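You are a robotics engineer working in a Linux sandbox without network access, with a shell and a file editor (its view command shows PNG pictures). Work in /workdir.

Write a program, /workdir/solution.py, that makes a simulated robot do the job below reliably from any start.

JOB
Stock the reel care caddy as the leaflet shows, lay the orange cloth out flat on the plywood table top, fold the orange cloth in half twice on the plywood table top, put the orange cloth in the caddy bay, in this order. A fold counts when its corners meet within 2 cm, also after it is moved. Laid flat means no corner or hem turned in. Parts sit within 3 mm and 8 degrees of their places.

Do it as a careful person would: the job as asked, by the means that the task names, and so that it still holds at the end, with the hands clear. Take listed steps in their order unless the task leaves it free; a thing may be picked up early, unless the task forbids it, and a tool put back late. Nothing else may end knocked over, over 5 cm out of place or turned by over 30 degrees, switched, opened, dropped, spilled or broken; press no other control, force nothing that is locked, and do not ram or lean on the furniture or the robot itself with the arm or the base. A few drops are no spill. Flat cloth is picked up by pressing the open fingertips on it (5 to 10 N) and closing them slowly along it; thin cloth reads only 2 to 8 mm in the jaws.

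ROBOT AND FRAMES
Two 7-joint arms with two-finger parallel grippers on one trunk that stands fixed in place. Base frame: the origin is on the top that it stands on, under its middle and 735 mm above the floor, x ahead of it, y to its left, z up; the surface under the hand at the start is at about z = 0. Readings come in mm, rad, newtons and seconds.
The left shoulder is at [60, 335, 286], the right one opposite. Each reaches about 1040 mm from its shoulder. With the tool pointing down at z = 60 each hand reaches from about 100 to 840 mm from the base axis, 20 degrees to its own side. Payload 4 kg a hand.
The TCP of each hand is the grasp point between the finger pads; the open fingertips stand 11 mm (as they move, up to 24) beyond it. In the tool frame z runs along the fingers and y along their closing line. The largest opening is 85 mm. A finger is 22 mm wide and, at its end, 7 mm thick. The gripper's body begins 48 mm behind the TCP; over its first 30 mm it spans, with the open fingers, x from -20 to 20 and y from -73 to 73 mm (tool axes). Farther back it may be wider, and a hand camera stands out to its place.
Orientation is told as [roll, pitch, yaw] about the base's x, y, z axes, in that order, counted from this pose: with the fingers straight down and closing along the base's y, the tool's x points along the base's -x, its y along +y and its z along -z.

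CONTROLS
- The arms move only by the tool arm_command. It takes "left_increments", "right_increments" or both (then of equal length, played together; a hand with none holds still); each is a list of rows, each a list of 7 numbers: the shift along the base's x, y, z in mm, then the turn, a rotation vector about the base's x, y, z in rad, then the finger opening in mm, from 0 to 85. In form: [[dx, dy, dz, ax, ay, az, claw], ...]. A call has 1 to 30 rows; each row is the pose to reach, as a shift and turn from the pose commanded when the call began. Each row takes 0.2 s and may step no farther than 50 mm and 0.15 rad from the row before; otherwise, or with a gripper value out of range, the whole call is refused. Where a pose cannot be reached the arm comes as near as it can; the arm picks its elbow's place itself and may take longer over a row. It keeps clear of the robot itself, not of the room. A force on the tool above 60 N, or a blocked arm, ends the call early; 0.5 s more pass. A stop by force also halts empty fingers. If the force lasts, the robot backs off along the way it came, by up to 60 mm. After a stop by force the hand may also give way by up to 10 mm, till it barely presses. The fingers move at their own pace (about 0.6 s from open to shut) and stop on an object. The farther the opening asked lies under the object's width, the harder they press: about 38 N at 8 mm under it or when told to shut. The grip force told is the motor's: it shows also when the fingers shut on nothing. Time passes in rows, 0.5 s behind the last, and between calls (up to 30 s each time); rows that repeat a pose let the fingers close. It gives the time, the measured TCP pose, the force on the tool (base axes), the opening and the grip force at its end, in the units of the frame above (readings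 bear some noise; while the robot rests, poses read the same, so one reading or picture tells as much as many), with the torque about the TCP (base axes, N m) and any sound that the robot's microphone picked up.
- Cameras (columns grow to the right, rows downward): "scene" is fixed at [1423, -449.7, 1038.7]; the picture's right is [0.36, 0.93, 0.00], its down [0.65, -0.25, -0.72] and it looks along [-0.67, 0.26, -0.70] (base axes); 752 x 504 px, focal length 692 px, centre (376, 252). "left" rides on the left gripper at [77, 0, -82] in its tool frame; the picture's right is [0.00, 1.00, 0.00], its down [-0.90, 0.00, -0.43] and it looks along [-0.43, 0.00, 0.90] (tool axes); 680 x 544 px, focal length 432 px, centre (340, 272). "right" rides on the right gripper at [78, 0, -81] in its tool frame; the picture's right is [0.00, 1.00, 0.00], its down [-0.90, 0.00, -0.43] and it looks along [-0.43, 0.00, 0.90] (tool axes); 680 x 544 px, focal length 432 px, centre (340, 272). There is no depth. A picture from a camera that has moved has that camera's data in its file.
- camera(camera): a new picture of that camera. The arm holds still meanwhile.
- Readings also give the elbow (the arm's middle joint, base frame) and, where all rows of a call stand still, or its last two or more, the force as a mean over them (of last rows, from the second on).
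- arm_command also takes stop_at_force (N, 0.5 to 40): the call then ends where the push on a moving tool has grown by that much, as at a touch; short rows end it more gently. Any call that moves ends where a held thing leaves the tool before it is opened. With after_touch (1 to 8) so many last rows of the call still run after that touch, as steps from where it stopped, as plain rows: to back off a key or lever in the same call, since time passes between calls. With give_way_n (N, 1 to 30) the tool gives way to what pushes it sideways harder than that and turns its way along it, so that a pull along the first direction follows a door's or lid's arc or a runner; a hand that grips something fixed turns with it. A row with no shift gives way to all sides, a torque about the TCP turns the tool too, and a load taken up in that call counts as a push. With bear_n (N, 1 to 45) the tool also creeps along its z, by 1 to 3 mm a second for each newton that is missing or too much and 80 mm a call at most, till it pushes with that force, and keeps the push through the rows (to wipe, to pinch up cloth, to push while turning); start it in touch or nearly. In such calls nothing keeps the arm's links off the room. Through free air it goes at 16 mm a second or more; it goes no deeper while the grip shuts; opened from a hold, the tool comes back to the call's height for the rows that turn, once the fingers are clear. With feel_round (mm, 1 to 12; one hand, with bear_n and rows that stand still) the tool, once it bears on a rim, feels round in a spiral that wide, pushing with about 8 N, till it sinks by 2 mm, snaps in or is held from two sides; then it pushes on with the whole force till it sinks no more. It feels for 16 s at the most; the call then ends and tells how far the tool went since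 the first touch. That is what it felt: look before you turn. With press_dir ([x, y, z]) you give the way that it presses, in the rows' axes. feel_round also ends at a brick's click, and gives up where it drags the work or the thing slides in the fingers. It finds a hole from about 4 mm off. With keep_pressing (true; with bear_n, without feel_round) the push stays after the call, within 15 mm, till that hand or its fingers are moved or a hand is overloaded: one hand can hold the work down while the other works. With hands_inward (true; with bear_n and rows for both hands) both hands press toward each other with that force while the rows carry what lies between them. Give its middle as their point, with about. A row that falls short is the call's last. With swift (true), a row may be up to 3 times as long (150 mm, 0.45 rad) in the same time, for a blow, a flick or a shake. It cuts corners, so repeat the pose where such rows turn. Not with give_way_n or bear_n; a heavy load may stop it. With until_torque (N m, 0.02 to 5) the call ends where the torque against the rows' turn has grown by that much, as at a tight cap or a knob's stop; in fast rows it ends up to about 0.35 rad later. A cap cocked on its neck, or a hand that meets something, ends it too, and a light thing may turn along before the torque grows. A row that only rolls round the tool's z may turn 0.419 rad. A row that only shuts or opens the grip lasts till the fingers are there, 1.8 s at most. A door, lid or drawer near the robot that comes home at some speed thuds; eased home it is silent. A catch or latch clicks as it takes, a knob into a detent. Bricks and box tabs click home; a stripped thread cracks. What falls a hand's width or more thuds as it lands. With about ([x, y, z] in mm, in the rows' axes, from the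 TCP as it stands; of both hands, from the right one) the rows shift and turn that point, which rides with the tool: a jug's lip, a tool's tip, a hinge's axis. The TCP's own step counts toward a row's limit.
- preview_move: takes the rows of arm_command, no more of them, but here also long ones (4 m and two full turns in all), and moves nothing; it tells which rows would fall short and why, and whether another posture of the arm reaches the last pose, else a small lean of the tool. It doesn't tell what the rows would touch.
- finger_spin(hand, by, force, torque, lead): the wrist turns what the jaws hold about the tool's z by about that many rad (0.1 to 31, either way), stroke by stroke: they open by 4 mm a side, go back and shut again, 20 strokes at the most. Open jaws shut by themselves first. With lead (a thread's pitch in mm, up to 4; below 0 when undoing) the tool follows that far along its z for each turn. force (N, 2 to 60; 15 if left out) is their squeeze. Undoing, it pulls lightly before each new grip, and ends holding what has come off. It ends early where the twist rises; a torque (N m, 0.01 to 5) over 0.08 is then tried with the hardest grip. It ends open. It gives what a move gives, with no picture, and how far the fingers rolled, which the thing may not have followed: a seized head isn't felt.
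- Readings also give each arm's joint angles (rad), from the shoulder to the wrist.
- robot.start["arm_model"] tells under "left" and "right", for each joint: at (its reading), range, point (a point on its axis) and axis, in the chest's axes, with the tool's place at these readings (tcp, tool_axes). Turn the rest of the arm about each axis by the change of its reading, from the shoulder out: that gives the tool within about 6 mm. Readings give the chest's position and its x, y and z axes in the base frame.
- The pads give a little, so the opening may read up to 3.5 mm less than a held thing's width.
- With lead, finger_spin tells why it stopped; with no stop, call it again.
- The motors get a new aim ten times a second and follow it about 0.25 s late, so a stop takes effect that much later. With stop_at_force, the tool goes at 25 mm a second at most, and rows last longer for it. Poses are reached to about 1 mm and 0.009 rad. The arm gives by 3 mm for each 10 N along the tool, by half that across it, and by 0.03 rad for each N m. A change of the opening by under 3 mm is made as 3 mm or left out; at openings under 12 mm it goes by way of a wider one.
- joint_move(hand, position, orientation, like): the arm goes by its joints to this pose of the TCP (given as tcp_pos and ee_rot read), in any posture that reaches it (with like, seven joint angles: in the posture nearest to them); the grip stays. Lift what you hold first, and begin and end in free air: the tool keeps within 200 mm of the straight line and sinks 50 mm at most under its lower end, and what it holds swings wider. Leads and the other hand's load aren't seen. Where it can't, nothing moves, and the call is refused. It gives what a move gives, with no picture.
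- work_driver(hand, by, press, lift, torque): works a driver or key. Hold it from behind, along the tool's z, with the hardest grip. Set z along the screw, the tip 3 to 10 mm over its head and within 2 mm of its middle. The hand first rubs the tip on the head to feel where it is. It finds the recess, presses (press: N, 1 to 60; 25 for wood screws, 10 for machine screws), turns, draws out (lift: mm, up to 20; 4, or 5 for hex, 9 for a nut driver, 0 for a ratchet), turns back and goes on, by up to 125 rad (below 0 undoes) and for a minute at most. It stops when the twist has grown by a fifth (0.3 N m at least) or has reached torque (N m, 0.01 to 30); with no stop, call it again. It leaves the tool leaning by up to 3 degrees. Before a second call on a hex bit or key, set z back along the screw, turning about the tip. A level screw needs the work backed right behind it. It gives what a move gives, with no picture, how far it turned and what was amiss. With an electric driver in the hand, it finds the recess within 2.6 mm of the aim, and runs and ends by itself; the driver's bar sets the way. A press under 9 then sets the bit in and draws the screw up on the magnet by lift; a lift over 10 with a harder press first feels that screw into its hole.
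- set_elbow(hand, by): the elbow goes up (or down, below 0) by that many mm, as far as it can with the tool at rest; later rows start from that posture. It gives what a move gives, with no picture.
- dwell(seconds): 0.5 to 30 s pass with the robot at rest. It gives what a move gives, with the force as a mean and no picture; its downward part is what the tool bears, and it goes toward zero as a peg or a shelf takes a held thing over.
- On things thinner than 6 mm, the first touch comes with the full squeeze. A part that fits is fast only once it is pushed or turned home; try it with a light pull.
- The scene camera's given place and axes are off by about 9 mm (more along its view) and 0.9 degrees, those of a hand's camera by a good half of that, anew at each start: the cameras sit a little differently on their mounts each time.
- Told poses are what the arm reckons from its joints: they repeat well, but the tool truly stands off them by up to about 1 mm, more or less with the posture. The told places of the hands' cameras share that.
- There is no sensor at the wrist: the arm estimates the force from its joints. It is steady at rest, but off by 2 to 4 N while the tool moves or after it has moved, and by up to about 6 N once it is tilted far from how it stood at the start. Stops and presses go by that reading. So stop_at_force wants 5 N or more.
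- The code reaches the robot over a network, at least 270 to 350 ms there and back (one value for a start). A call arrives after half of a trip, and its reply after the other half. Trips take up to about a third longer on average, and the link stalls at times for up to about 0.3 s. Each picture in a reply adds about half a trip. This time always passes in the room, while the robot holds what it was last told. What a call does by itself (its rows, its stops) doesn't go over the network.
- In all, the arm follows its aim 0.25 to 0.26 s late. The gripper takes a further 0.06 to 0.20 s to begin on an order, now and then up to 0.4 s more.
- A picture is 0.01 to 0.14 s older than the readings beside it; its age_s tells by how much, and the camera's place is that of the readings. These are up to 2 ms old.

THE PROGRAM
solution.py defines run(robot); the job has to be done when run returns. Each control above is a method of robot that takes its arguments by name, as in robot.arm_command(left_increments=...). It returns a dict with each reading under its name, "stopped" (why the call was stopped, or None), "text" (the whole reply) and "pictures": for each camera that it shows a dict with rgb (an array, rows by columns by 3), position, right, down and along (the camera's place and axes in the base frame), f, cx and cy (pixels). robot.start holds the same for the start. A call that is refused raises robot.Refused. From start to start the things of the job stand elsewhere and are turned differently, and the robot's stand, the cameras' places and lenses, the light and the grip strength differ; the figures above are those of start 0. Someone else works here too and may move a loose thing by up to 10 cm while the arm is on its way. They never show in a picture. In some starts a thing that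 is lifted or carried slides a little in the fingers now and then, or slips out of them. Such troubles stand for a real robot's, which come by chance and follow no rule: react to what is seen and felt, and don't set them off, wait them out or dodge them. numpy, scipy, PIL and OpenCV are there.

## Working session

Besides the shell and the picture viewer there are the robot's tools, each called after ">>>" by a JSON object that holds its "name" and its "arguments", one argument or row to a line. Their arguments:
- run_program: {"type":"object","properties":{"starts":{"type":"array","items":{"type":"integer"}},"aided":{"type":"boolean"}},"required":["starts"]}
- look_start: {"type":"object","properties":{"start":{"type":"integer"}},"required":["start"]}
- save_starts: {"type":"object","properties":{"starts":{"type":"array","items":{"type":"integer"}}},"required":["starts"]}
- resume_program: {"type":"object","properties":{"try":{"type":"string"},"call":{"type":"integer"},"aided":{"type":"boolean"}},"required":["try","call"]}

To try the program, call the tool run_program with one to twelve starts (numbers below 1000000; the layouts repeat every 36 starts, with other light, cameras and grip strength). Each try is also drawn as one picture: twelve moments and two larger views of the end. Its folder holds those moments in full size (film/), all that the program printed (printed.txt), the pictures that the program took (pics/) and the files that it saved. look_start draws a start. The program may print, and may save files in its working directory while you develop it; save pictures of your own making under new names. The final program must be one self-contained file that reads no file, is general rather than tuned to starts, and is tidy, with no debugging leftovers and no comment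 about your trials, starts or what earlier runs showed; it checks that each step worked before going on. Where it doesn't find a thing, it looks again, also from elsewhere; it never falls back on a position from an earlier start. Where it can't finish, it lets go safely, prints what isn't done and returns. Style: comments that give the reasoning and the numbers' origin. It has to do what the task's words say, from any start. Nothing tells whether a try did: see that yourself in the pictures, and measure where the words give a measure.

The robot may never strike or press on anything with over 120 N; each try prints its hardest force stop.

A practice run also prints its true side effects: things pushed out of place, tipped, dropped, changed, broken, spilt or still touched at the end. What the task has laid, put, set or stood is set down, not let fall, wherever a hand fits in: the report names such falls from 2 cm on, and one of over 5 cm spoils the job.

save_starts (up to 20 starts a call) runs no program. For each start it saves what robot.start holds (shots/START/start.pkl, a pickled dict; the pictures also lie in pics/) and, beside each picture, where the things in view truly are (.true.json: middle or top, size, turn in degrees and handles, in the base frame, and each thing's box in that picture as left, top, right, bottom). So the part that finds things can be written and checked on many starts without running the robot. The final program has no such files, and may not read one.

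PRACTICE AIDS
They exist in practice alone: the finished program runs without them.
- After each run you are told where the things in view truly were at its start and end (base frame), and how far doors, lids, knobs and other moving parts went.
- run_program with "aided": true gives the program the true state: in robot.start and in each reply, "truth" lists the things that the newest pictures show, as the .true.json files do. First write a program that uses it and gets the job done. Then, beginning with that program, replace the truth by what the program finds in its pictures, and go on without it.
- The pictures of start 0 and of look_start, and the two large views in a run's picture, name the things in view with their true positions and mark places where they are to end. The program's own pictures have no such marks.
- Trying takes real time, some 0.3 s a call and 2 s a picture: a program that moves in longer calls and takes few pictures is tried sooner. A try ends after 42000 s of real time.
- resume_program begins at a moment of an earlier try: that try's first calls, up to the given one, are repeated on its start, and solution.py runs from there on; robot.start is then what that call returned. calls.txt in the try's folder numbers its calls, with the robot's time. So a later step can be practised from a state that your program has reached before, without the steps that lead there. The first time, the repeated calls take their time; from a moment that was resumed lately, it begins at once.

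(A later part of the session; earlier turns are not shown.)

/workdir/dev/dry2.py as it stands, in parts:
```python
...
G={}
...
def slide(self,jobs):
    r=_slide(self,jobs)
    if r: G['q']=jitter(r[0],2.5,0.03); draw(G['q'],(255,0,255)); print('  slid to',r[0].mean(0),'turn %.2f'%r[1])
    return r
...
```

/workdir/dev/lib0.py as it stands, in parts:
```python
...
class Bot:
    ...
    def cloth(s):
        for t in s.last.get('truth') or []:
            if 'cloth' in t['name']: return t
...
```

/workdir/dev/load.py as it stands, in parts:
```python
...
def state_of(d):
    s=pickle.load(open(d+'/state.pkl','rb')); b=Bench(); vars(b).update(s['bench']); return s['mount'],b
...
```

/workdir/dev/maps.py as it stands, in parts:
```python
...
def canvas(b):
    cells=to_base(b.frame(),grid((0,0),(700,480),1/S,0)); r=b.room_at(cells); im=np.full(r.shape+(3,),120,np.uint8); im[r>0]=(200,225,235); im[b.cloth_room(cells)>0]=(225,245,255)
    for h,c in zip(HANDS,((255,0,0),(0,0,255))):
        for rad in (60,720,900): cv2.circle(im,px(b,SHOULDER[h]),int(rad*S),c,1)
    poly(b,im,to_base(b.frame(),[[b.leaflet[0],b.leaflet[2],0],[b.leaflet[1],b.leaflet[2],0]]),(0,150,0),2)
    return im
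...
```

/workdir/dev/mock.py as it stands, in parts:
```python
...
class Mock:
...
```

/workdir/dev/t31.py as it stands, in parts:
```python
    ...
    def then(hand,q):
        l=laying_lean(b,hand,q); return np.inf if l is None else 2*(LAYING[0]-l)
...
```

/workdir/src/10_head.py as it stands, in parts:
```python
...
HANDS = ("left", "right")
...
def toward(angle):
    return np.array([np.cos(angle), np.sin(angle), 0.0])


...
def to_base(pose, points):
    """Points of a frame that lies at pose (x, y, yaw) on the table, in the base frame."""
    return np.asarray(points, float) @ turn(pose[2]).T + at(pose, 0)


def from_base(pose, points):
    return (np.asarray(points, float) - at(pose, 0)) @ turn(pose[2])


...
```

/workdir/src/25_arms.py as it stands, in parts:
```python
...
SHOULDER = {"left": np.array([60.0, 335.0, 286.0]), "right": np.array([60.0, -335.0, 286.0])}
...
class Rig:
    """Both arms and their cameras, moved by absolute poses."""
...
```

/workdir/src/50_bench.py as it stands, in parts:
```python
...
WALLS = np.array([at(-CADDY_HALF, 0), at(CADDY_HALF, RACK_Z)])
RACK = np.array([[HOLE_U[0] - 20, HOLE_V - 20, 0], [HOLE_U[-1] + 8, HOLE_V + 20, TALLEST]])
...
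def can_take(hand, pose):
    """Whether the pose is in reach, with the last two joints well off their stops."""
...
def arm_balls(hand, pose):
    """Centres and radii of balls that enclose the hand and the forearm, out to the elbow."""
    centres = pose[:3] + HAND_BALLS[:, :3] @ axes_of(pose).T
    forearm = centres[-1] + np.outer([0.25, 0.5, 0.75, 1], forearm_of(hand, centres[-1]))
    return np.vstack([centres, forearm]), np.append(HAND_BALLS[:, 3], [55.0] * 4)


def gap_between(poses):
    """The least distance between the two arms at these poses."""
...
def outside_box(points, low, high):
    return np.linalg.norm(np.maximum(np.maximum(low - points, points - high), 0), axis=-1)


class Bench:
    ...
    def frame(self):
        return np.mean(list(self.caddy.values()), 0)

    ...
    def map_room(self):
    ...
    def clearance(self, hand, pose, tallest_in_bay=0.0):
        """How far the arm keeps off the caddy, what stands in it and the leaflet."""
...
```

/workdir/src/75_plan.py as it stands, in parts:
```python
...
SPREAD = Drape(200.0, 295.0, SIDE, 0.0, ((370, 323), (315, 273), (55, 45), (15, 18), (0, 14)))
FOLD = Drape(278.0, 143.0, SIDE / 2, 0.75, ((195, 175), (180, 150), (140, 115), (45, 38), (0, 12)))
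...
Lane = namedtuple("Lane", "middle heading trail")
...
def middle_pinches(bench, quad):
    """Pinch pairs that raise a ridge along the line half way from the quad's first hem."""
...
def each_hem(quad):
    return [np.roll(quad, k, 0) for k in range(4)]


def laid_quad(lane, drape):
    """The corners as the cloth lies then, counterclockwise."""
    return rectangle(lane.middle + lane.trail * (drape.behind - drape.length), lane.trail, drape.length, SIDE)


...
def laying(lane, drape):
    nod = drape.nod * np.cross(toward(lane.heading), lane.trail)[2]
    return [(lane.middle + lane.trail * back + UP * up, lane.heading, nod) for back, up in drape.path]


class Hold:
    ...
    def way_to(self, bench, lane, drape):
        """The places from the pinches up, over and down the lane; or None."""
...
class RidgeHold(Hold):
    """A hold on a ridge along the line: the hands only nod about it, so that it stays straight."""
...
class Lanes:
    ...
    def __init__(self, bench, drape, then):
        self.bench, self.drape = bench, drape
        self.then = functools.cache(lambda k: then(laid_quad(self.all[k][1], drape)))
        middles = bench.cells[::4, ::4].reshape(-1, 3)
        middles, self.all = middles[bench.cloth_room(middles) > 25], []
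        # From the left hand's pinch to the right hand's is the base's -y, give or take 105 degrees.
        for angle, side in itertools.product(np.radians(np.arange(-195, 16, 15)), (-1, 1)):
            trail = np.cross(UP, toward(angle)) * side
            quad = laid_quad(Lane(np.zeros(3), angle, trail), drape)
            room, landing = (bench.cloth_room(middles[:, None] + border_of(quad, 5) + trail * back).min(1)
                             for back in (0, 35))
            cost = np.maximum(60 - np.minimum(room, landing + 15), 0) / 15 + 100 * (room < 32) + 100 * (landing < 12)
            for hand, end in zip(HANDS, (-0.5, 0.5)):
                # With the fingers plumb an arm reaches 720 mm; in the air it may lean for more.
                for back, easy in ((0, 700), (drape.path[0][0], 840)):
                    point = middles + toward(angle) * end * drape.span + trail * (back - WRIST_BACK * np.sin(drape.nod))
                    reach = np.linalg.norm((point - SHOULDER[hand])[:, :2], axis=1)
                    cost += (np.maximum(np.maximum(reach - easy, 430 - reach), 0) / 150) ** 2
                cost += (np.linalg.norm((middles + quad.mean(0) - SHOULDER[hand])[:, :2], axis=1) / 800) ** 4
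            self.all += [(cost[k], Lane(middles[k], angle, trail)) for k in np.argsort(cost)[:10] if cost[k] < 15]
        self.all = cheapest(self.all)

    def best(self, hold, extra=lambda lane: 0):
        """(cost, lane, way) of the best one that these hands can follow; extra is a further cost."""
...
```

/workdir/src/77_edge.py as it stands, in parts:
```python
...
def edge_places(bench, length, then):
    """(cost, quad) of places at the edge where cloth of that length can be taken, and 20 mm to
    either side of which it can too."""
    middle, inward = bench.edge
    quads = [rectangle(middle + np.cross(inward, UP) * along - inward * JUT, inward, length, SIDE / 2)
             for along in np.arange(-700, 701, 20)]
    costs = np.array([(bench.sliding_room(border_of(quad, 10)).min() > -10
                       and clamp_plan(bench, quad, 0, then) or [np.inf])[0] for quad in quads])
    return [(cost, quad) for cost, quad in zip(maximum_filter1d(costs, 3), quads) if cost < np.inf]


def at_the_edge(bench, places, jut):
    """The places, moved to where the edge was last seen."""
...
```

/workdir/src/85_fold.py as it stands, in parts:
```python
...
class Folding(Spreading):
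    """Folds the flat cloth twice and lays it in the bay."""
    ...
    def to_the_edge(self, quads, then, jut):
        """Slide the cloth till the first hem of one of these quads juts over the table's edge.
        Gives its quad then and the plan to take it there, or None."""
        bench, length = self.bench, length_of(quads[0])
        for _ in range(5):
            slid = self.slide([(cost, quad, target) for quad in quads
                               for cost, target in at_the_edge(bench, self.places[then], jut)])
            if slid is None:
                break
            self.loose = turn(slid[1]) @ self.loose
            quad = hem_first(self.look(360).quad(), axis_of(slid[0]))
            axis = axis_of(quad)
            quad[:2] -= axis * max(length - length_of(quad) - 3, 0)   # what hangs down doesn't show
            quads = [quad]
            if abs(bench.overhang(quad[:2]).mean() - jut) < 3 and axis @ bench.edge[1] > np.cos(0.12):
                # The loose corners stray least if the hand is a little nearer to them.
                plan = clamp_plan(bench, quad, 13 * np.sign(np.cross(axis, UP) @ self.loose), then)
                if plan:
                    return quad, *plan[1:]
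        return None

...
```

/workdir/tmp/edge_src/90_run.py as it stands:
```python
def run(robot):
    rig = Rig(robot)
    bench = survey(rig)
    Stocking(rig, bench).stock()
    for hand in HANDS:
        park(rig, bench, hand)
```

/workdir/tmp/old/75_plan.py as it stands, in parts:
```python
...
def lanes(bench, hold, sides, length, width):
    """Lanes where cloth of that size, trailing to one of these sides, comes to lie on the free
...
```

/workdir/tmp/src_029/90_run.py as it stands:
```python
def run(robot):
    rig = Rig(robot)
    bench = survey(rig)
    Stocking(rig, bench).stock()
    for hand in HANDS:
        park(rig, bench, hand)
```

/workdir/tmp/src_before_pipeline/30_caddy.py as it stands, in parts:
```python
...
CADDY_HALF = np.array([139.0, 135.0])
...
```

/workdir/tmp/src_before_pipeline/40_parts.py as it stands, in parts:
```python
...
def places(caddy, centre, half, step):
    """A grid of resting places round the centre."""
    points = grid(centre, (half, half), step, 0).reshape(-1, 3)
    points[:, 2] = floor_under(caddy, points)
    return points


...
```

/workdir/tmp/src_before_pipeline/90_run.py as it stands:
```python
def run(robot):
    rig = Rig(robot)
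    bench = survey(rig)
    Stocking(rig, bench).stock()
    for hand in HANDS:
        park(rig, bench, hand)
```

```bash
cd /workdir; cat > dev/t46.py <<'E'
src=open('/workdir/dev/dry2.py').read().split("PATIENCE=900")[0]; exec(src)
s=sys.argv[1]; d='runs/009_start'+s; mount,b=state_of(d)
b.edge=to_base(b.frame(),(200,-400,0)),toward(b.frame()[2]+np.pi/2)
G.update(spreads=0,b=b,im=canvas(b),m=Mock()); rig=Rig(G['m']); b.map_room(); cl=Folding(rig,b)
quad=laid_quad(cl.lanes[False].all[0][1],SPREAD); print(quad)
for c,poses in cheapest(pair for hem in each_hem(quad)[:2] for pair in middle_pinches(b,hem)):
    print(c,poses,gap_between(poses)); hold=RidgeHold(poses)
    for k,(cost,lane) in enumerate(cl.fold_lanes.all[:8]):
        down=laying(lane,FOLD)
        print('  ',round(cost,2),lane.middle,round(lane.heading,2),lane.trail,'then',round(cl.fold_lanes.then(k),2),hold.way_to(b,lane,FOLD) is not None, [ (int(gap_between(P)),[can_take(h,P[h]) for h in HANDS],[int(b.clearance(h,P[h])) for h in HANDS]) for P in (hold.poses(*down[0]),hold.poses(*down[-1]))])
E
python3 dev/t46.py 6 | cut -c1-260
```

```text
  edge_places cpu 0.2 sim 0 
  __init__ cpu 0.7 sim 0 
[[ 635.   85.    0.]
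 [ 635. -225.    0.]
 [ 945. -225.    0.]
 [ 945.   85.    0.]]
2.9476809103659587 {'left': array([789.13,  73.11,  25.52,  -1.36,   0.1 ,  -0.48,  40.  ]), 'right': array([ 789.76, -210.11,   25.41,    1.36,    0.08,    0.36,   40.  ])} 164.55932674655935
   1.62 [670. -70.   0.] -1.57 [ 1.  0. -0.] then 1.07 False [(164, [True, True], [69, 249]), (164, [True, True], [-29, 54])]
   1.65 [650. -70.   0.] -1.57 [ 1.  0. -0.] then 0.96 False [(164, [True, True], [69, 235]), (164, [True, True], [-40, 54])]
   1.65 [670. -90.   0.] -1.57 [ 1.  0. -0.] then 1.05 False [(164, [True, True], [86, 255]), (164, [True, True], [-30, 74])]
   1.68 [670. -90.   0.] -1.83 [ 0.97 -0.26  0.  ] then 1.12 False [(164, [True, True], [92, 238]), (164, [True, True], [-36, 48])]
   1.69 [650. -90.   0.] -1.57 [ 1.  0. -0.] then 0.93 False [(164, [True, True], [86, 242]), (164, [True, True], [-45, 74])]
   1.69 [ 670. -110.    0.] -1.57 [ 1.  0. -0.] then 1.04 False [(164, [True, True], [104, 263]), (164, [True, True], [-30, 89])]
   1.73 [670. -70.   0.] -1.83 [ 0.97 -0.26  0.  ] then 1.12 False [(164, [True, True], [75, 229]), (164, [True, True], [-54, 28])]
   1.73 [ 670. -110.    0.] -1.83 [ 0.97 -0.26  0.  ] then 1.11 False [(164, [True, True], [109, 248]), (164, [True, True], [-19, 68])]
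3.0191090949758266 {'left': array([789.13,  73.11,  25.52,  -1.36,   0.1 ,  -0.48,  40.  ]), 'right': array([ 789.76, -210.11,   25.41,   -1.78,    0.08,    0.36,   40.  ])} 211.16314669923037
   1.62 [670. -70.   0.] -1.57 [ 1.  0. -0.] then 1.07 False [(211, [True, True], [69, 249]), (211, [True, True], [-29, 54])]
   1.65 [650. -70.   0.] -1.57 [ 1.  0. -0.] then 0.96 False [(211, [True, True], [69, 235]), (211, [True, True], [-40, 54])]
   1.65 [670. -90.   0.] -1.57 [ 1.  0. -0.] then 1.05 False [(211, [True, True], [86, 255]), (211, [True, True], [-30, 74])]
   1.68 [670. -90.   0.] -1.83 [ 0.97 -0.26  0.  ] then 1.12 False [(211, [True, True], [92, 238]), (211, [True, True], [-36, 48])]
   1.69 [650. -90.   0.] -1.57 [ 1.  0. -0.] then 0.93 False [(211, [True, True], [86, 242]), (211, [True, True], [-45, 74])]
   1.69 [ 670. -110.    0.] -1.57 [ 1.  0. -0.] then 1.04 False [(211, [True, True], [104, 263]), (211, [True, True], [-30, 94])]
   1.73 [670. -70.   0.] -1.83 [ 0.97 -0.26  0.  ] then 1.12 False [(211, [True, True], [75, 229]), (211, [True, True], [-54, 28])]
   1.73 [ 670. -110.    0.] -1.83 [ 0.97 -0.26  0.  ] then 1.11 False [(211, [True, True], [109, 248]), (211, [True, True], [-19, 68])]
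```

```bash
cd /workdir; python3 - <<'E'
p='src/75_plan.py'; s=open(p).read()
s=s.replace('''                cost += (np.linalg.norm((middles + quad.mean(0) - SHOULDER[hand])[:, :2], axis=1) / 800) ** 4
''','''                cost += (np.linalg.norm((middles + quad.mean(0) - SHOULDER[hand])[:, :2], axis=1) / 800) ** 4
                # A hand that nods stands out behind the cloth, where the rack may be.
                body = from_base(bench.frame(), middles + toward(angle) * end * drape.span - trail * 130)
                cost += drape.nod * np.maximum(140 - outside_box(body, *RACK), 0) / 10
''')
open(p,'w').write(s)
E
python3 dev/t46.py 6 | cut -c1-260 | head -15; for s in 0 2 3 4 5 7 24 15 33; do SEED=$s N=1 python3 dev/dry2.py $s 2>&1 | grep -v "cpu\|clamp" | cut -c1-200; done
```

```text
  edge_places cpu 0.2 sim 0 
  __init__ cpu 0.6 sim 0 
[[ 635.   85.    0.]
 [ 635. -225.    0.]
 [ 945. -225.    0.]
 [ 945.   85.    0.]]
2.9476809103659587 {'left': array([789.13,  73.11,  25.52,  -1.36,   0.1 ,  -0.48,  40.  ]), 'right': array([ 789.76, -210.11,   25.41,    1.36,    0.08,    0.36,   40.  ])} 164.55932674655935
   1.84 [ 450. -190.    0.] 0.0 [-0. -1. -0.] then 10.86 False [(-60, [True, False], [112, 97]), (129, [True, True], [4, 12])]
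   1.85 [ 390. -190.    0.] 0.0 [-0. -1. -0.] then 12.21 False [(12, [False, False], [159, 126]), (136, [False, True], [54, -14])]
   1.88 [ 410. -190.    0.] 0.0 [-0. -1. -0.] then 11.5 False [(14, [True, False], [160, 139]), (127, [False, True], [37, -14])]
   1.89 [ 470. -190.    0.] 0.0 [-0. -1. -0.] then 10.48 False [(-60, [True, False], [108, 101]), (148, [True, True], [-11, 35])]
   1.9 [ 430. -190.    0.] 0.0 [-0. -1. -0.] then 11.19 False [(16, [True, False], [130, 113]), (124, [False, True], [23, -6])]
   1.98 [ 510. -190.    0.] 0.0 [-0. -1. -0.] then 9.58 False [(-50, [True, False], [107, 103]), (180, [True, False], [-14, 73])]
   1.98 [ 490. -190.    0.] 0.0 [-0. -1. -0.] then 10.05 False [(-56, [True, False], [107, 101]), (163, [True, True], [-14, 53])]
   2.05 [ 530. -190.    0.] 0.0 [-0. -1. -0.] then 9.07 False [(-52, [True, False], [107, 106]), (202, [True, False], [-14, 96])]
== 0 [445.07  -2.46   0.  ]
  pinch [array([701.48,  45.38,  22.92,   0.12,   0.  ,   0.  ,  40.  ]), array([ 727.77, -159.73,   22.92,    0.12,    0.  ,    0.  ,   40.  ])]
  laid Lane(middle=array([650., -50.,   0.]), heading=np.float64(-1.5707963267948966), trail=array([ 1.,  0., -0.])) False leans [array([0., 0.]), array([0., 0.])]
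  pinch [array([784.94,  98.34,  25.27,  -1.46,   0.07,  -0.61,  40.  ]), array([ 787.6 , -187.94,   25.41,    1.37,    0.07,    0.36,   40.  ])]
  fold lane Lane(middle=array([ 770., -170.,    0.]), heading=np.float64(-1.3089969389957472), trail=array([ 0.97,  0.26, -0.  ]))
  slide right 11 lean 0.57
  slid to [ 785.1  -262.92    0.  ] turn -0.29
  pinch [array([ 712.54, -136.85,   24.65,   -0.04,    0.73,   -0.03,   40.  ]), array([ 729.18, -228.67,   22.92,   -0.43,    0.  ,    0.  ,   40.  ])]
  laid Lane(middle=array([650., -50.,   0.]), heading=np.float64(-1.5707963267948966), trail=array([ 1.,  0., -0.])) False leans [array([0., 0.]), array([0., 0.])]
  pinch [array([645.93, -44.06,  25.52,  -0.09,   0.49,  -0.05,  40.  ]), array([917.21, -71.67,  24.65,   0.12,   0.73,   0.08,  40.  ])]
  fold lane Lane(middle=array([ 770., -110.,    0.]), heading=np.float64(-1.0471975511965976), trail=array([ 0.87,  0.5 , -0.  ]))
  slide right 19 lean 0.59
  slid to [ 685.1  -262.93    0.  ] turn -0.51
  slide right 22 lean 0.00
  slid to [ 685.11 -340.43    0.  ] turn -1.58
steps left [] clock 331 calls 97
== 2 [444.99  -2.54  -0.  ]
  pinch [array([684.56,   5.42,  22.92,   0.19,   0.  ,   0.  ,  40.  ]), array([ 722.88, -197.37,   22.92,    0.19,    0.  ,    0.  ,   40.  ])]
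  laid Lane(middle=array([650., -30.,   0.]), heading=np.float64(-1.5707963267948966), trail=array([ 1.,  0., -0.])) False leans [array([0., 0.]), array([0., 0.])]
  slide left 5 lean 0.49
  slid to [770.79 -53.13   0.  ] turn 0.00
  pinch [array([634.03, -37.4 ,  25.41,  -0.21,   0.36,  -0.08,  40.  ]), array([903.17, -67.94,  25.27,   0.1 ,   0.61,   0.06,  40.  ])]
  fold lane Lane(middle=array([ 730., -150.,    0.]), heading=np.float64(-1.3089969389957472), trail=array([ 0.97,  0.26, -0.  ]))
  slide right 12 lean 0.66
  slid to [ 744.53 -263.57    0.  ] turn -0.25
  slide right 22 lean 0.00
  slid to [ 684.39 -340.96    0.  ] turn -1.56
steps left [] clock 209 calls 62
== 3 [444.57  -2.92  -0.  ]
  pinch [array([604.07, -33.55,  24.1 ,   0.07,   0.12,   0.01,  40.  ]), array([ 661.82, -175.8 ,   22.92,    0.46,    0.  ,    0.  ,   40.  ])]
  laid Lane(middle=array([650., -50.,   0.]), heading=np.float64(-1.5707963267948966), trail=array([ 1.,  0., -0.])) False leans [array([0., 0.]), array([0., 0.])]
  pinch [array([789.56,  91.34,  25.52,  -1.38,   0.09,  -0.48,  40.  ]), array([ 784.08, -190.92,   25.41,    1.44,    0.05,    0.36,   40.  ])]
  fold lane Lane(middle=array([ 750., -150.,    0.]), heading=np.float64(-1.3089969389957472), trail=array([ 0.97,  0.26, -0.  ]))
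  slide right 12 lean 0.46
  slid to [ 743.7  -264.41    0.  ] turn -0.22
  slide right 4 lean 0.00
  slid to [ 743.7  -264.41    0.  ] turn -0.10
  slide right 22 lean 0.00
  slid to [ 683.44 -341.71    0.  ] turn -1.56
steps left [] clock 207 calls 63
== 4 [444.18  -1.7   -0.  ]
  pinch [array([795.09, 128.83,  24.93,  -0.65,   0.19,  -0.15,  40.  ]), array([668.72, -34.41,  22.92,  -0.65,   0.  ,   0.  ,  40.  ])]
  laid Lane(middle=array([650., -50.,   0.]), heading=np.float64(-1.5707963267948966), trail=array([ 1.,  0., -0.])) False leans [array([0., 0.]), array([0., 0.])]
  pinch [array([776.05,  93.14,  25.52,  -1.44,   0.06,  -0.48,  40.  ]), array([ 783.38, -193.23,   25.52,    1.49,    0.04,    0.49,   40.  ])]
  fold lane Lane(middle=array([ 770., -150.,    0.]), heading=np.float64(-1.3089969389957472), trail=array([ 0.97,  0.26, -0.  ]))
  slide right 13 lean 0.62
  slid to [ 743.96 -262.46    0.  ] turn -0.25
  slide right 3 lean 0.00
  slid to [ 743.96 -262.46    0.  ] turn -0.01
  slide right 3 lean 0.00
  slid to [ 743.96 -262.46    0.  ] turn -0.01
  slide right 4 lean 0.00
  slid to [ 723.96 -262.44    0.  ] turn -0.07
  slide right 22 lean 0.00
  slid to [ 683.89 -339.91    0.  ] turn -1.56
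steps left [] clock 239 calls 78
== 5 [394.27  -2.53   0.  ]
  pinch [array([732.  ,  69.76,  24.1 ,  -0.82,   0.08,  -0.09,  40.  ]), array([580.49, -71.64,  22.92,  -0.82,   0.  ,   0.  ,  40.  ])]
  laid Lane(middle=array([610., -30.,   0.]), heading=np.float64(-1.5707963267948966), trail=array([ 1.,  0., -0.])) False leans [array([0., 0.]), array([0., 0.])]
  pinch [array([754.21, 107.71,  24.93,  -1.55,   0.  ,  -0.24,  40.  ]), array([ 759.42, -166.39,   24.93,    1.59,   -0.  ,    0.24,   40.  ])]
  fold lane Lane(middle=array([ 710., -190.,    0.]), heading=np.float64(-1.0471975511965976), trail=array([ 0.87,  0.5 , -0.  ]))
  slide right 13 lean 0.53
  slid to [ 694.84 -262.36    0.  ] turn -0.51
  slide right 3 lean 0.00
  slid to [ 694.84 -262.36    0.  ] turn -0.05
  slide right 22 lean 0.00
  slid to [ 695.01 -339.86    0.  ] turn -1.54
steps left [] clock 213 calls 66
== 7 [444.78  -1.59   0.  ]
  pinch [array([730.34,  34.25,  24.1 ,  -0.  ,   0.12,  -0.  ,  40.  ]), array([ 726.1 , -172.35,   22.92,   -0.  ,    0.  ,    0.  ,   40.  ])]
  laid Lane(middle=array([650., -50.,   0.]), heading=np.float64(-1.5707963267948966), trail=array([ 1.,  0., -0.])) False leans [array([0., 0.]), array([0., 0.])]
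  pinch [array([790.97,  89.67,  25.27,  -1.4 ,   0.11,  -0.6 ,  40.  ]), array([ 782.16, -195.58,   25.41,    1.43,    0.05,    0.36,   40.  ])]
  fold lane Lane(middle=array([ 770., -170.,    0.]), heading=np.float64(-1.3089969389957472), trail=array([ 0.97,  0.26, -0.  ]))
  slide right 11 lean 0.59
  slid to [ 785.06 -261.73    0.  ] turn -0.26
  pinch [array([ 715.92, -135.47,   25.27,   -0.04,    0.61,   -0.03,   40.  ]), array([ 728.67, -226.51,   24.1 ,   -0.44,   -0.11,    0.05,   40.  ])]
  laid Lane(middle=array([650., -50.,   0.]), heading=np.float64(-1.5707963267948966), trail=array([ 1.,  0., -0.])) False leans [array([0., 0.]), array([0., 0.])]
  pinch [array([782.57,  95.99,  25.27,  -1.46,   0.07,  -0.61,  40.  ]), array([ 785.05, -193.36,   25.52,    1.47,    0.05,    0.49,   40.  ])]
  fold lane Lane(middle=array([ 770., -170.,    0.]), heading=np.float64(-1.3089969389957472), trail=array([ 0.97,  0.26, -0.  ]))
  slide right 11 lean 0.52
  slid to [ 785.06 -261.73    0.  ] turn -0.28
  slide right 3 lean 0.05
  slid to [ 785.06 -261.73    0.  ] turn 0.06
  slide right 22 lean 0.61
  slid to [ 685.14 -339.34    0.  ] turn -1.56
  slide right 7 lean 0.00
  slid to [ 605.14 -339.42    0.  ] turn -0.01
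steps left [] clock 356 calls 108
== 24 [394.69  -3.15   0.  ]
  pinch [array([672.94,   8.27,  22.92,  -0.22,   0.  ,   0.  ,  40.  ]), array([ 638.57, -145.29,   22.92,   -0.22,    0.  ,    0.  ,   40.  ])]
  laid Lane(middle=array([610., -50.,   0.]), heading=np.float64(-1.5707963267948966), trail=array([ 1.,  0., -0.])) False leans [array([0., 0.]), array([0., 0.])]
  pinch [array([748.99,  85.68,  24.93,  -1.58,  -0.  ,  -0.24,  40.  ]), array([ 746.92, -190.37,   22.92,    1.56,    0.  ,    0.  ,   40.  ])]
  fold lane Lane(middle=array([ 690., -170.,    0.]), heading=np.float64(-1.3089969389957472), trail=array([ 0.97,  0.26, -0.  ]))
  slide right 11 lean 0.03
  slid to [ 694.78 -263.54    0.  ] turn -0.27
  slide right 22 lean 0.00
  slid to [ 694.81 -341.04    0.  ] turn -1.54
  slide right 7 lean 0.00
  slid to [ 614.81 -341.07    0.  ] turn -0.02
steps left [] clock 203 calls 62
== 15 [ 313.28 -104.03   -0.79]
  pinch [array([ 382.49, -338.79,   24.93,   -0.25,    0.24,   -0.06,   40.  ]), array([ 394.71, -493.69,   22.92,    0.14,    0.  ,    0.  ,   40.  ])]
  laid Lane(middle=array([ 430., -490.,    0.]), heading=np.float64(-0.7853981633974483), trail=array([ 0.71,  0.71, -0.  ])) False leans [array([ 0.13, -0.33]), array([0., 0.])]
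  pinch [array([ 438.64, -288.28,   24.1 ,   -0.81,    0.08,   -0.09,   40.  ]), array([ 628.09, -486.6 ,   22.92,   -0.81,    0.  ,    0.  ,   40.  ])]
  fold lane Lane(middle=array([ 470., -390.,    0.]), heading=np.float64(0.2617993877991494), trail=array([ 0.26, -0.97, -0.  ]))
  slide right 13 lean 0.00
  slid to [ 411.12 -571.24    0.  ] turn 0.55
  slide right 23 lean 0.00
  slid to [ 370.34 -640.11    0.  ] turn -1.64
steps left [] clock 199 calls 58
== 33 [ 277.58 -209.1    -0.78]
  pinch [array([ 499.76, -351.88,   25.41,   -1.18,    0.14,   -0.34,   40.  ]), array([ 355.74, -413.52,   22.92,   -1.18,    0.  ,    0.  ,   40.  ])]
  laid Lane(middle=array([ 430., -550.,    0.]), heading=np.float64(-0.7853981633974483), trail=array([ 0.71,  0.71, -0.  ])) False leans [array([ 0.  , -0.25]), array([0.06, 0.06])]
  pinch [array([ 422.77, -348.19,   24.93,   -0.79,    0.17,   -0.17,   40.  ]), array([ 617.76, -543.18,   22.92,   -0.79,    0.  ,    0.  ,   40.  ])]
  fold lane Lane(middle=array([ 530., -450.,    0.]), heading=np.float64(-0.7853981633974483), trail=array([ 0.71,  0.71, -0.  ]))
  slide right 29 lean 0.00
  slid to [ 348.43 -647.78    0.  ] turn -1.56
  slide right 22 lean 0.00
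  slid to [ 279.54 -688.51    0.  ] turn -1.58
steps left [] clock 211 calls 63
```

```bash
cd /workdir; cat > dev/t47.py <<'E'
src=open('/workdir/dev/dry2.py').read().split("PATIENCE=900")[0]; exec(src)
for s in sys.argv[1:]:
    d='runs/009_start'+s; mount,b=state_of(d)
    b.edge=to_base(b.frame(),(200,-400,0)),toward(b.frame()[2]+np.pi/2)
    G.update(spreads=0,b=b,im=canvas(b),m=Mock()); rig=Rig(G['m']); b.map_room(); cl=Folding(rig,b)
    print(s,[(round(c,2),from_base(b.frame(),q[:2].mean(0))[0].round()) for c,q in cl.places[folding_over]])
    print(s,[(round(c,2),from_base(b.frame(),q[:2].mean(0))[0].round()) for c,q in edge_places(b,155,into_bay)])
print(RACK, CADDY_HALF)
E
python3 dev/t47.py 0 5 1 31 | sed 's/np.float64//g'; SEED=0 N=1 python3 dev/dry2.py 0 2>&1 | head -24 | cut -c1-200
```

```text
  edge_places cpu 0.2 sim 0 
  __init__ cpu 0.7 sim 0 
0 [((0.4), (240.0)), ((0.72), (260.0)), ((0.72), (280.0)), ((1.12), (300.0)), ((1.12), (320.0)), ((1.12), (340.0))]
  edge_places cpu 0.8 sim 0 
0 [((0.14), (-160.0)), ((0.14), (-140.0)), ((0.06), (-120.0)), ((0.06), (-100.0)), ((0.06), (-80.0)), ((0.06), (-60.0)), ((0.06), (-40.0)), ((0.06), (-20.0)), ((0.06), (-0.0)), ((0.06), (20.0)), ((0.06), (40.0)), ((0.11), (60.0)), ((0.19), (80.0)), ((0.19), (100.0)), ((0.19), (120.0)), ((0.19), (140.0)), ((0.19), (160.0)), ((0.25), (180.0)), ((0.34), (200.0)), ((0.42), (220.0)), ((0.42), (240.0)), ((0.73), (260.0)), ((0.73), (280.0)), ((1.14), (300.0)), ((1.14), (320.0)), ((1.14), (340.0))]
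  edge_places cpu 0.2 sim 0 
  __init__ cpu 0.7 sim 0 
5 [((0.29), (240.0)), ((0.4), (260.0)), ((0.4), (280.0)), ((0.4), (300.0)), ((0.72), (320.0)), ((0.72), (340.0)), ((1.12), (360.0)), ((1.12), (380.0))]
  edge_places cpu 0.5 sim 0 
5 [((0.02), (-100.0)), ((0.02), (-80.0)), ((0.01), (-60.0)), ((0.01), (-40.0)), ((0.01), (-20.0)), ((0.01), (-0.0)), ((0.04), (20.0)), ((0.06), (40.0)), ((0.06), (60.0)), ((0.06), (80.0)), ((0.07), (100.0)), ((0.16), (120.0)), ((0.19), (140.0)), ((0.19), (160.0)), ((0.19), (180.0)), ((0.19), (200.0)), ((0.21), (220.0)), ((0.3), (240.0)), ((0.42), (260.0)), ((0.42), (280.0)), ((0.42), (300.0)), ((0.73), (320.0)), ((0.73), (340.0)), ((1.14), (360.0)), ((1.14), (380.0))]
  edge_places cpu 0.2 sim 0 
  __init__ cpu 0.6 sim 0 
1 [((0.0), (240.0)), ((0.0), (260.0)), ((0.0), (280.0)), ((0.0), (300.0)), ((0.0), (320.0)), ((0.0), (340.0)), ((0.03), (360.0)), ((0.05), (380.0)), ((0.05), (400.0)), ((0.05), (420.0)), ((0.05), (440.0)), ((0.13), (460.0)), ((0.18), (480.0)), ((0.18), (500.0))]
  edge_places cpu 0.3 sim 0 
1 [((0.06), (200.0)), ((0.01), (220.0)), ((0.01), (240.0)), ((0.01), (260.0)), ((0.01), (280.0)), ((0.01), (300.0)), ((0.01), (320.0)), ((0.0), (340.0)), ((0.03), (360.0)), ((0.05), (380.0)), ((0.05), (400.0)), ((0.05), (420.0)), ((0.05), (440.0)), ((0.14), (460.0)), ((0.18), (480.0)), ((0.18), (500.0))]
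  edge_places cpu 0.3 sim 0 
  __init__ cpu 0.7 sim 0 
31 [((0.36), (240.0)), ((0.36), (260.0)), ((0.34), (280.0)), ((0.39), (300.0)), ((0.4), (320.0)), ((0.4), (340.0)), ((0.4), (360.0)), ((0.41), (380.0)), ((0.46), (400.0)), ((0.5), (420.0)), ((0.55), (440.0)), ((0.61), (460.0)), ((0.68), (480.0)), ((0.72), (500.0))]
  edge_places cpu 2.0 sim 0 
31 [((0.47), (180.0)), ((0.55), (200.0)), ((0.85), (220.0)), ((0.9), (240.0)), ((0.95), (260.0)), ((1.0), (280.0)), ((1.06), (300.0)), ((1.12), (320.0)), ((1.18), (340.0)), ((1.24), (360.0)), ((1.31), (380.0)), ((1.39), (400.0)), ((1.47), (420.0))]
[[-127.   88.    0.]
 [ 127.  128.   95.]] [139. 135.]
== 0 [445.07  -2.46   0.  ]
  edge_places cpu 0.2 sim 0 
  __init__ cpu 0.7 sim 0 
  tidy cpu 0.0 sim 0 
  spread_plans cpu 2.0 sim 0 
  pinch [array([701.48,  45.38,  22.92,   0.12,   0.  ,   0.  ,  40.  ]), array([ 727.77, -159.73,   22.92,    0.12,    0.  ,    0.  ,   40.  ])]
  laid Lane(middle=array([650., -50.,   0.]), heading=np.float64(-1.5707963267948966), trail=array([ 1.,  0., -0.])) False leans [array([0., 0.]), array([0., 0.])]
  tidy cpu 0.0 sim 0 
  fold_plan cpu 0.4 sim 0 
  pinch [array([784.94,  98.34,  25.27,  -1.46,   0.07,  -0.61,  40.  ]), array([ 787.6 , -187.94,   25.41,    1.37,    0.07,    0.36,   40.  ])]
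  fold lane Lane(middle=array([ 770., -170.,    0.]), heading=np.float64(-1.3089969389957472), trail=array([ 0.97,  0.26, -0.  ]))
  first_fold cpu 0.5 sim 40 
  slide right 11 lean 0.57
  slid to [ 785.1  -262.92    0.  ] turn -0.29
  clamp right take [ 776.84 -429.95    6.09   -0.54    0.85    1.11   50.  ] end [ 788.37 -105.2    28.06    0.19    0.64   -0.63    0.  ] loose [ 1.   -0.03  0.  ]
  second_fold cpu 0.2 sim 42 
  edge_places cpu 0.8 sim 0 
  stow cpu 1.0 sim 4 
  tidy cpu 0.0 sim 0 
  spread_plans cpu 4.9 sim 0 
  pinch [array([ 712.54, -136.85,   24.65,   -0.04,    0.73,   -0.03,   40.  ]), array([ 729.18, -228.67,   22.92,   -0.43,    0.  ,    0.  ,   40.  ])]
  laid Lane(middle=array([650., -50.,   0.]), heading=np.float64(-1.5707963267948966), trail=array([ 1.,  0., -0.])) False leans [array([0., 0.]), array([0., 0.])]
  tidy cpu 0.0 sim 0 
  fold_plan cpu 0.4 sim 0 
```

```bash
cd /workdir; cat > dev/t46.py <<'E'
src=open('/workdir/dev/dry2.py').read().split("PATIENCE=900")[0]; exec(src)
s=sys.argv[1]; d='runs/009_start'+s; mount,b=state_of(d)
b.edge=to_base(b.frame(),(200,-400,0)),toward(b.frame()[2]+np.pi/2)
G.update(spreads=0,b=b,im=canvas(b),m=Mock()); rig=Rig(G['m']); b.map_room(); cl=Folding(rig,b)
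quad=laid_quad(cl.lanes[False].all[0][1],SPREAD); print(quad)
for c,poses in cheapest(pair for hem in each_hem(quad)[:2] for pair in middle_pinches(b,hem))[:1]:
    print(c,poses,gap_between(poses)); hold=RidgeHold(poses)
    for k,(cost,lane) in enumerate(cl.fold_lanes.all):
        if lane.trail[0]<0.99: continue
        down=laying(lane,FOLD)
        print('  ',round(cost,2),lane.middle,round(lane.heading,2),lane.trail,'then',round(cl.fold_lanes.then(k),2),hold.way_to(b,lane,FOLD) is not None, [ (int(gap_between(P)),[can_take(h,P[h]) for h in HANDS],[int(b.clearance(h,P[h])) for h in HANDS]) for P in (hold.poses(*down[0]),hold.poses(*down[-1]))])
    for x in (650,670,690):
      for y in (-190,-215):
        lane=Lane(np.array([x,y,0.]),-np.pi/2,np.array([1.,0,0])); down=laying(lane,FOLD); P=hold.poses(*down[-1])
        print(x,y,hold.way_to(b,lane,FOLD) is not None,[int(b.clearance(h,P[h])) for h in HANDS],P['left'], (np.linalg.norm(arm_balls('left',P['left'])[0]*0,axis=1)+arm_balls('left',P['left'])[0][:,2]-arm_balls('left',P['left'])[1]).round())
E
python3 dev/t46.py 6 | cut -c1-260
```

```text
  edge_places cpu 0.2 sim 0 
  __init__ cpu 0.6 sim 0 
[[ 635.   85.    0.]
 [ 635. -225.    0.]
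 [ 945. -225.    0.]
 [ 945.   85.    0.]]
2.9476809103659587 {'left': array([789.13,  73.11,  25.52,  -1.36,   0.1 ,  -0.48,  40.  ]), 'right': array([ 789.76, -210.11,   25.41,    1.36,    0.08,    0.36,   40.  ])} 164.55932674655935
   2.83 [790. 110.   0.] -1.57 [ 1.  0. -0.] then 1.73 False [(164, [True, True], [68, 302]), (164, [True, True], [-121, 81])]
   3.03 [810.  90.   0.] -1.57 [ 1.  0. -0.] then 1.79 False [(164, [True, True], [48, 280]), (164, [True, True], [-121, 94])]
   3.07 [810. 110.   0.] -1.57 [ 1.  0. -0.] then 1.8 False [(164, [True, True], [47, 280]), (164, [True, True], [-121, 94])]
   3.09 [790.  90.   0.] -1.57 [ 1.  0. -0.] then 1.72 False [(164, [True, True], [68, 303]), (164, [True, True], [-121, 81])]
   3.12 [810. 130.   0.] -1.57 [ 1.  0. -0.] then 1.8 False [(165, [True, True], [46, 264]), (164, [True, True], [-121, 94])]
   3.15 [770. 110.   0.] -1.57 [ 1.  0. -0.] then 1.65 False [(164, [True, True], [58, 296]), (164, [True, True], [-130, 70])]
   3.17 [ 810. -150.    0.] -1.57 [ 1.  0. -0.] then 2.08 True [(165, [True, True], [90, 362]), (164, [True, True], [42, 166])]
   3.23 [830.  50.   0.] -1.57 [ 1.  0. -0.] then 1.87 False [(164, [True, True], [26, 278]), (164, [True, True], [-115, 109])]
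   3.24 [ 810. -170.    0.] -1.57 [ 1.  0. -0.] then 2.13 True [(166, [True, True], [97, 370]), (164, [True, True], [42, 181])]
   3.26 [830.  70.   0.] -1.57 [ 1.  0. -0.] then 1.87 False [(164, [True, True], [26, 275]), (164, [True, True], [-121, 109])]
650 -190 False [-22, 151] [632.36 -46.89  29.66  -1.56   0.79  -0.54   0.  ] [ 18.   5.  56.  37.  89.  94. 123.  74. 111. 143. 230. 306. 382. 458.]
650 -215 False [-22, 173] [632.36 -71.89  29.66  -1.56   0.79  -0.54   0.  ] [ 18.   5.  56.  37.  89.  94. 123.  74. 111. 143. 229. 304. 379. 454.]
670 -190 False [-18, 151] [652.36 -46.89  29.66  -1.56   0.79  -0.54   0.  ] [ 18.   5.  56.  37.  89.  94. 123.  74. 111. 143. 229. 304. 379. 454.]
670 -215 False [-18, 173] [652.36 -71.89  29.66  -1.56   0.79  -0.54   0.  ] [ 18.   5.  56.  37.  89.  94. 123.  74. 111. 143. 228. 302. 376. 450.]
690 -190 False [0, 151] [672.36 -46.89  29.66  -1.56   0.79  -0.54   0.  ] [ 18.   5.  56.  37.  89.  94. 123.  74. 111. 143. 228. 302. 375. 449.]
690 -215 False [0, 173] [672.36 -71.89  29.66  -1.56   0.79  -0.54   0.  ] [ 18.   5.  56.  37.  89.  94. 123.  74. 111. 143. 227. 299. 372. 445.]
```

```bash
cd /workdir; python3 - <<'E'
p='src/75_plan.py'; s=open(p).read()
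s=s.replace('''                # A hand that nods stands out behind the cloth, where the rack may be.
                body = from_base(bench.frame(), middles + toward(angle) * end * drape.span - trail * 130)
                cost += drape.nod * np.maximum(140 - outside_box(body, *RACK), 0) / 10
''','''                # The knuckles of a hand that nods are low, 85 mm behind the cloth.
                knuckles = from_base(bench.frame(), middles + toward(angle) * end * drape.span - trail * 85)
                cost += drape.nod * (np.maximum(40 - outside_box(knuckles, *WALLS), 0) / 10
                                     + 100 * (knuckles[:, 1] > 0) * (np.abs(knuckles[:, 0]) < 400))
''')
s=s.replace("np.argsort(cost)[:10] if cost[k] < 15]","np.argsort(cost)[:16] if cost[k] < 15]")
open(p,'w').write(s)
p='src/77_edge.py'; s=open(p).read()
s=s.replace("return [(cost, quad) for cost, quad in zip(maximum_filter1d(costs, 3), quads) if cost < np.inf]","return [(2 * cost, quad) for cost, quad in zip(maximum_filter1d(costs, 3), quads) if cost < np.inf]")
open(p,'w').write(s)
p='src/85_fold.py'; s=open(p).read()
s=s.replace('''            slid = self.slide([(cost, quad, target) for quad in quads
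                               for cost, target in at_the_edge(bench, self.places[then], jut)])
''','''            jobs = [(cost, quad, target) for quad in quads
                    for cost, target in at_the_edge(bench, self.places[then], jut)]
            # Where no hand can turn it all the way, it is first drawn nearer.
            slid = self.slide(jobs) or self.slide([(cost, quad, quad + (target - quad).mean(0) / 2)
                                                   for cost, quad, target in jobs])
''')
open(p,'w').write(s)
E
python3 dev/t46.py 6 | cut -c1-160 | head -15; for s in 0 2 3 4 5 7 24 15 33; do SEED=$s N=1 python3 dev/dry2.py $s 2>&1 | grep -v "cpu\|clamp" | cut -c1-200; done
```

```text
  edge_places cpu 0.2 sim 0 
  __init__ cpu 0.7 sim 0 
[[ 635.   85.    0.]
 [ 635. -225.    0.]
 [ 945. -225.    0.]
 [ 945.   85.    0.]]
2.9476809103659587 {'left': array([789.13,  73.11,  25.52,  -1.36,   0.1 ,  -0.48,  40.  ]), 'right': array([ 789.76, -210.11,   25.41,    1.36,    0.08,    0.3
   2.29 [ 710. -150.    0.] -1.57 [ 1.  0. -0.] then 1.72 False [(164, [True, True], [138, 309]), (164, [True, True], [-12, 121])]
   2.6 [ 730. -150.    0.] -1.57 [ 1.  0. -0.] then 1.87 False [(164, [True, True], [132, 324]), (164, [True, True], [-1, 127])]
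   2.78 [ 750. -150.    0.] -1.57 [ 1.  0. -0.] then 2.01 True [(164, [True, True], [124, 339]), (164, [True, True], [13, 135])]
   2.92 [ 770. -150.    0.] -1.57 [ 1.  0. -0.] then 2.17 True [(164, [True, True], [115, 353]), (164, [True, True], [20, 145])]
   2.93 [ 790. -150.    0.] -1.57 [ 1.  0. -0.] then 2.33 True [(165, [True, True], [101, 366]), (164, [True, True], [29, 156])]
   3.17 [ 810. -150.    0.] -1.57 [ 1.  0. -0.] then 2.49 True [(165, [True, True], [90, 362]), (164, [True, True], [42, 166])]
   3.24 [ 810. -170.    0.] -1.57 [ 1.  0. -0.] then 2.53 True [(166, [True, True], [97, 370]), (164, [True, True], [42, 181])]
   3.44 [ 830. -150.    0.] -1.57 [ 1.  0. -0.] then 2.63 True [(167, [True, True], [77, 359]), (164, [True, True], [52, 175])]
== 0 [445.07  -2.46   0.  ]
  pinch [array([701.48,  45.38,  22.92,   0.12,   0.  ,   0.  ,  40.  ]), array([ 727.77, -159.73,   22.92,    0.12,    0.  ,    0.  ,   40.  ])]
  laid Lane(middle=array([650., -50.,   0.]), heading=np.float64(-1.5707963267948966), trail=array([ 1.,  0., -0.])) False leans [array([0., 0.]), array([0., 0.])]
  pinch [array([784.94,  98.34,  25.27,  -1.46,   0.07,  -0.61,  40.  ]), array([ 787.6 , -187.94,   25.41,    1.37,    0.07,    0.36,   40.  ])]
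  fold lane Lane(middle=array([ 770., -170.,    0.]), heading=np.float64(-1.3089969389957472), trail=array([ 0.97,  0.26, -0.  ]))
  slide right 15 lean 0.57
  slid to [ 685.1  -262.93    0.  ] turn -0.29
  slide right 22 lean 0.00
  slid to [ 605.11 -340.44    0.  ] turn -1.54
  slide right 3 lean 0.00
  slid to [ 605.11 -340.44    0.  ] turn 0.07
steps left [] clock 205 calls 63
== 2 [444.99  -2.54  -0.  ]
  pinch [array([684.56,   5.42,  22.92,   0.19,   0.  ,   0.  ,  40.  ]), array([ 722.88, -197.37,   22.92,    0.19,    0.  ,    0.  ,   40.  ])]
  laid Lane(middle=array([650., -30.,   0.]), heading=np.float64(-1.5707963267948966), trail=array([ 1.,  0., -0.])) False leans [array([0., 0.]), array([0., 0.])]
  slide left 5 lean 0.49
  slid to [770.79 -53.13   0.  ] turn 0.00
  pinch [array([634.03, -37.4 ,  25.41,  -0.21,   0.36,  -0.08,  40.  ]), array([903.17, -67.94,  25.27,   0.1 ,   0.61,   0.06,  40.  ])]
  fold lane Lane(middle=array([ 710., -150.,    0.]), heading=np.float64(-1.5707963267948966), trail=array([ 1.,  0., -0.]))
  slide right 12 lean 0.05
  slid to [ 684.53 -263.46    0.  ] turn 0.01
  slide right 22 lean 0.00
  slid to [ 604.39 -340.82    0.  ] turn -1.56
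steps left [] clock 208 calls 63
== 3 [444.57  -2.92  -0.  ]
  pinch [array([604.07, -33.55,  24.1 ,   0.07,   0.12,   0.01,  40.  ]), array([ 661.82, -175.8 ,   22.92,    0.46,    0.  ,    0.  ,   40.  ])]
  laid Lane(middle=array([650., -50.,   0.]), heading=np.float64(-1.5707963267948966), trail=array([ 1.,  0., -0.])) False leans [array([0., 0.]), array([0., 0.])]
  pinch [array([789.56,  91.34,  25.52,  -1.38,   0.09,  -0.48,  40.  ]), array([ 784.08, -190.92,   25.41,    1.44,    0.05,    0.36,   40.  ])]
  fold lane Lane(middle=array([ 750., -150.,    0.]), heading=np.float64(-1.3089969389957472), trail=array([ 0.97,  0.26, -0.  ]))
  slide right 15 lean 0.46
  slid to [ 683.7  -264.22    0.  ] turn -0.22
  slide right 23 lean 0.00
  slid to [ 623.44 -341.52    0.  ] turn -1.67
steps left [] clock 196 calls 58
== 4 [444.18  -1.7   -0.  ]
  pinch [array([795.09, 128.83,  24.93,  -0.65,   0.19,  -0.15,  40.  ]), array([668.72, -34.41,  22.92,  -0.65,   0.  ,   0.  ,  40.  ])]
  laid Lane(middle=array([650., -50.,   0.]), heading=np.float64(-1.5707963267948966), trail=array([ 1.,  0., -0.])) False leans [array([0., 0.]), array([0., 0.])]
  pinch [array([776.05,  93.14,  25.52,  -1.44,   0.06,  -0.48,  40.  ]), array([ 783.38, -193.23,   25.52,    1.49,    0.04,    0.49,   40.  ])]
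  fold lane Lane(middle=array([ 770., -130.,    0.]), heading=np.float64(-1.3089969389957472), trail=array([ 0.97,  0.26, -0.  ]))
  slide right 17 lean 0.70
  slid to [ 683.96 -262.41    0.  ] turn -0.25
  slide right 3 lean 0.00
  slid to [ 683.96 -262.41    0.  ] turn -0.01
  slide right 3 lean 0.00
  slid to [ 683.96 -262.41    0.  ] turn -0.01
  slide right 3 lean 0.00
  slid to [ 683.96 -262.41    0.  ] turn -0.07
  slide right 22 lean 0.00
  slid to [ 623.89 -339.85    0.  ] turn -1.56
steps left [] clock 242 calls 79
== 5 [394.27  -2.53   0.  ]
  pinch [array([732.  ,  69.76,  24.1 ,  -0.82,   0.08,  -0.09,  40.  ]), array([580.49, -71.64,  22.92,  -0.82,   0.  ,   0.  ,  40.  ])]
  laid Lane(middle=array([610., -30.,   0.]), heading=np.float64(-1.5707963267948966), trail=array([ 1.,  0., -0.])) False leans [array([0., 0.]), array([0., 0.])]
  pinch [array([754.21, 107.71,  24.93,  -1.55,   0.  ,  -0.24,  40.  ]), array([ 759.42, -166.39,   24.93,    1.59,   -0.  ,    0.24,   40.  ])]
  fold lane Lane(middle=array([ 670., -150.,    0.]), heading=np.float64(-1.5707963267948966), trail=array([ 1.,  0., -0.]))
  slide right 10 lean 0.00
  slid to [ 694.84 -262.36    0.  ] turn 0.01
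  slide right 3 lean 0.00
  slid to [ 694.84 -262.36    0.  ] turn -0.05
  slide right 22 lean 0.00
  slid to [ 615.01 -340.04    0.  ] turn -1.54
steps left [] clock 206 calls 66
== 7 [444.78  -1.59   0.  ]
  pinch [array([730.34,  34.25,  24.1 ,  -0.  ,   0.12,  -0.  ,  40.  ]), array([ 726.1 , -172.35,   22.92,   -0.  ,    0.  ,    0.  ,   40.  ])]
  laid Lane(middle=array([650., -50.,   0.]), heading=np.float64(-1.5707963267948966), trail=array([ 1.,  0., -0.])) False leans [array([0., 0.]), array([0., 0.])]
  pinch [array([790.97,  89.67,  25.27,  -1.4 ,   0.11,  -0.6 ,  40.  ]), array([ 782.16, -195.58,   25.41,    1.43,    0.05,    0.36,   40.  ])]
  fold lane Lane(middle=array([ 770., -170.,    0.]), heading=np.float64(-1.3089969389957472), trail=array([ 0.97,  0.26, -0.  ]))
  slide right 15 lean 0.59
  slid to [ 685.06 -261.84    0.  ] turn -0.26
  slide right 22 lean 0.00
  slid to [ 605.14 -339.42    0.  ] turn -1.55
steps left [] clock 193 calls 57
== 24 [394.69  -3.15   0.  ]
  pinch [array([672.94,   8.27,  22.92,  -0.22,   0.  ,   0.  ,  40.  ]), array([ 638.57, -145.29,   22.92,   -0.22,    0.  ,    0.  ,   40.  ])]
  laid Lane(middle=array([610., -50.,   0.]), heading=np.float64(-1.5707963267948966), trail=array([ 1.,  0., -0.])) False leans [array([0., 0.]), array([0., 0.])]
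  pinch [array([748.99,  85.68,  24.93,  -1.58,  -0.  ,  -0.24,  40.  ]), array([ 746.92, -190.37,   22.92,    1.56,    0.  ,    0.  ,   40.  ])]
  fold lane Lane(middle=array([ 670., -150.,    0.]), heading=np.float64(-1.5707963267948966), trail=array([ 1.,  0., -0.]))
  slide right 10 lean 0.00
  slid to [ 694.78 -263.54    0.  ] turn -0.01
  slide right 22 lean 0.00
  slid to [ 614.81 -341.07    0.  ] turn -1.54
  slide right 4 lean 0.00
  slid to [ 594.81 -341.08    0.  ] turn -0.02
steps left [] clock 201 calls 62
== 15 [ 313.28 -104.03   -0.79]
  pinch [array([ 382.49, -338.79,   24.93,   -0.25,    0.24,   -0.06,   40.  ]), array([ 394.71, -493.69,   22.92,    0.14,    0.  ,    0.  ,   40.  ])]
  laid Lane(middle=array([ 430., -490.,    0.]), heading=np.float64(-0.7853981633974483), trail=array([ 0.71,  0.71, -0.  ])) False leans [array([ 0.13, -0.33]), array([0., 0.])]
  pinch [array([ 438.64, -288.28,   24.1 ,   -0.81,    0.08,   -0.09,   40.  ]), array([ 628.09, -486.6 ,   22.92,   -0.81,    0.  ,    0.  ,   40.  ])]
  fold lane Lane(middle=array([ 530., -370.,    0.]), heading=np.float64(-0.2617993877991494), trail=array([-0.26, -0.97,  0.  ]))
  slide right 17 lean 0.00
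  slid to [ 397.   -557.07    0.  ] turn 1.08
  slide right 23 lean 0.00
  slid to [ 356.22 -625.94    0.  ] turn -1.64
steps left [] clock 195 calls 57
== 33 [ 277.58 -209.1    -0.78]
  pinch [array([ 499.76, -351.88,   25.41,   -1.18,    0.14,   -0.34,   40.  ]), array([ 355.74, -413.52,   22.92,   -1.18,    0.  ,    0.  ,   40.  ])]
  laid Lane(middle=array([ 430., -550.,    0.]), heading=np.float64(-0.7853981633974483), trail=array([ 0.71,  0.71, -0.  ])) False leans [array([ 0.  , -0.25]), array([0.06, 0.06])]
  pinch [array([ 422.77, -348.19,   24.93,   -0.79,    0.17,   -0.17,   40.  ]), array([ 617.76, -543.18,   22.92,   -0.79,    0.  ,    0.  ,   40.  ])]
  fold lane Lane(middle=array([ 490., -490.,    0.]), heading=np.float64(-0.5235987755982988), trail=array([-0.5 , -0.87,  0.  ]))
  slide right 19 lean 0.00
  slid to [ 376.75 -676.03    0.  ] turn 1.31
  slide right 22 lean 0.00
  slid to [ 166.27 -575.5     0.  ] turn -1.58
steps left [] clock 205 calls 62
```

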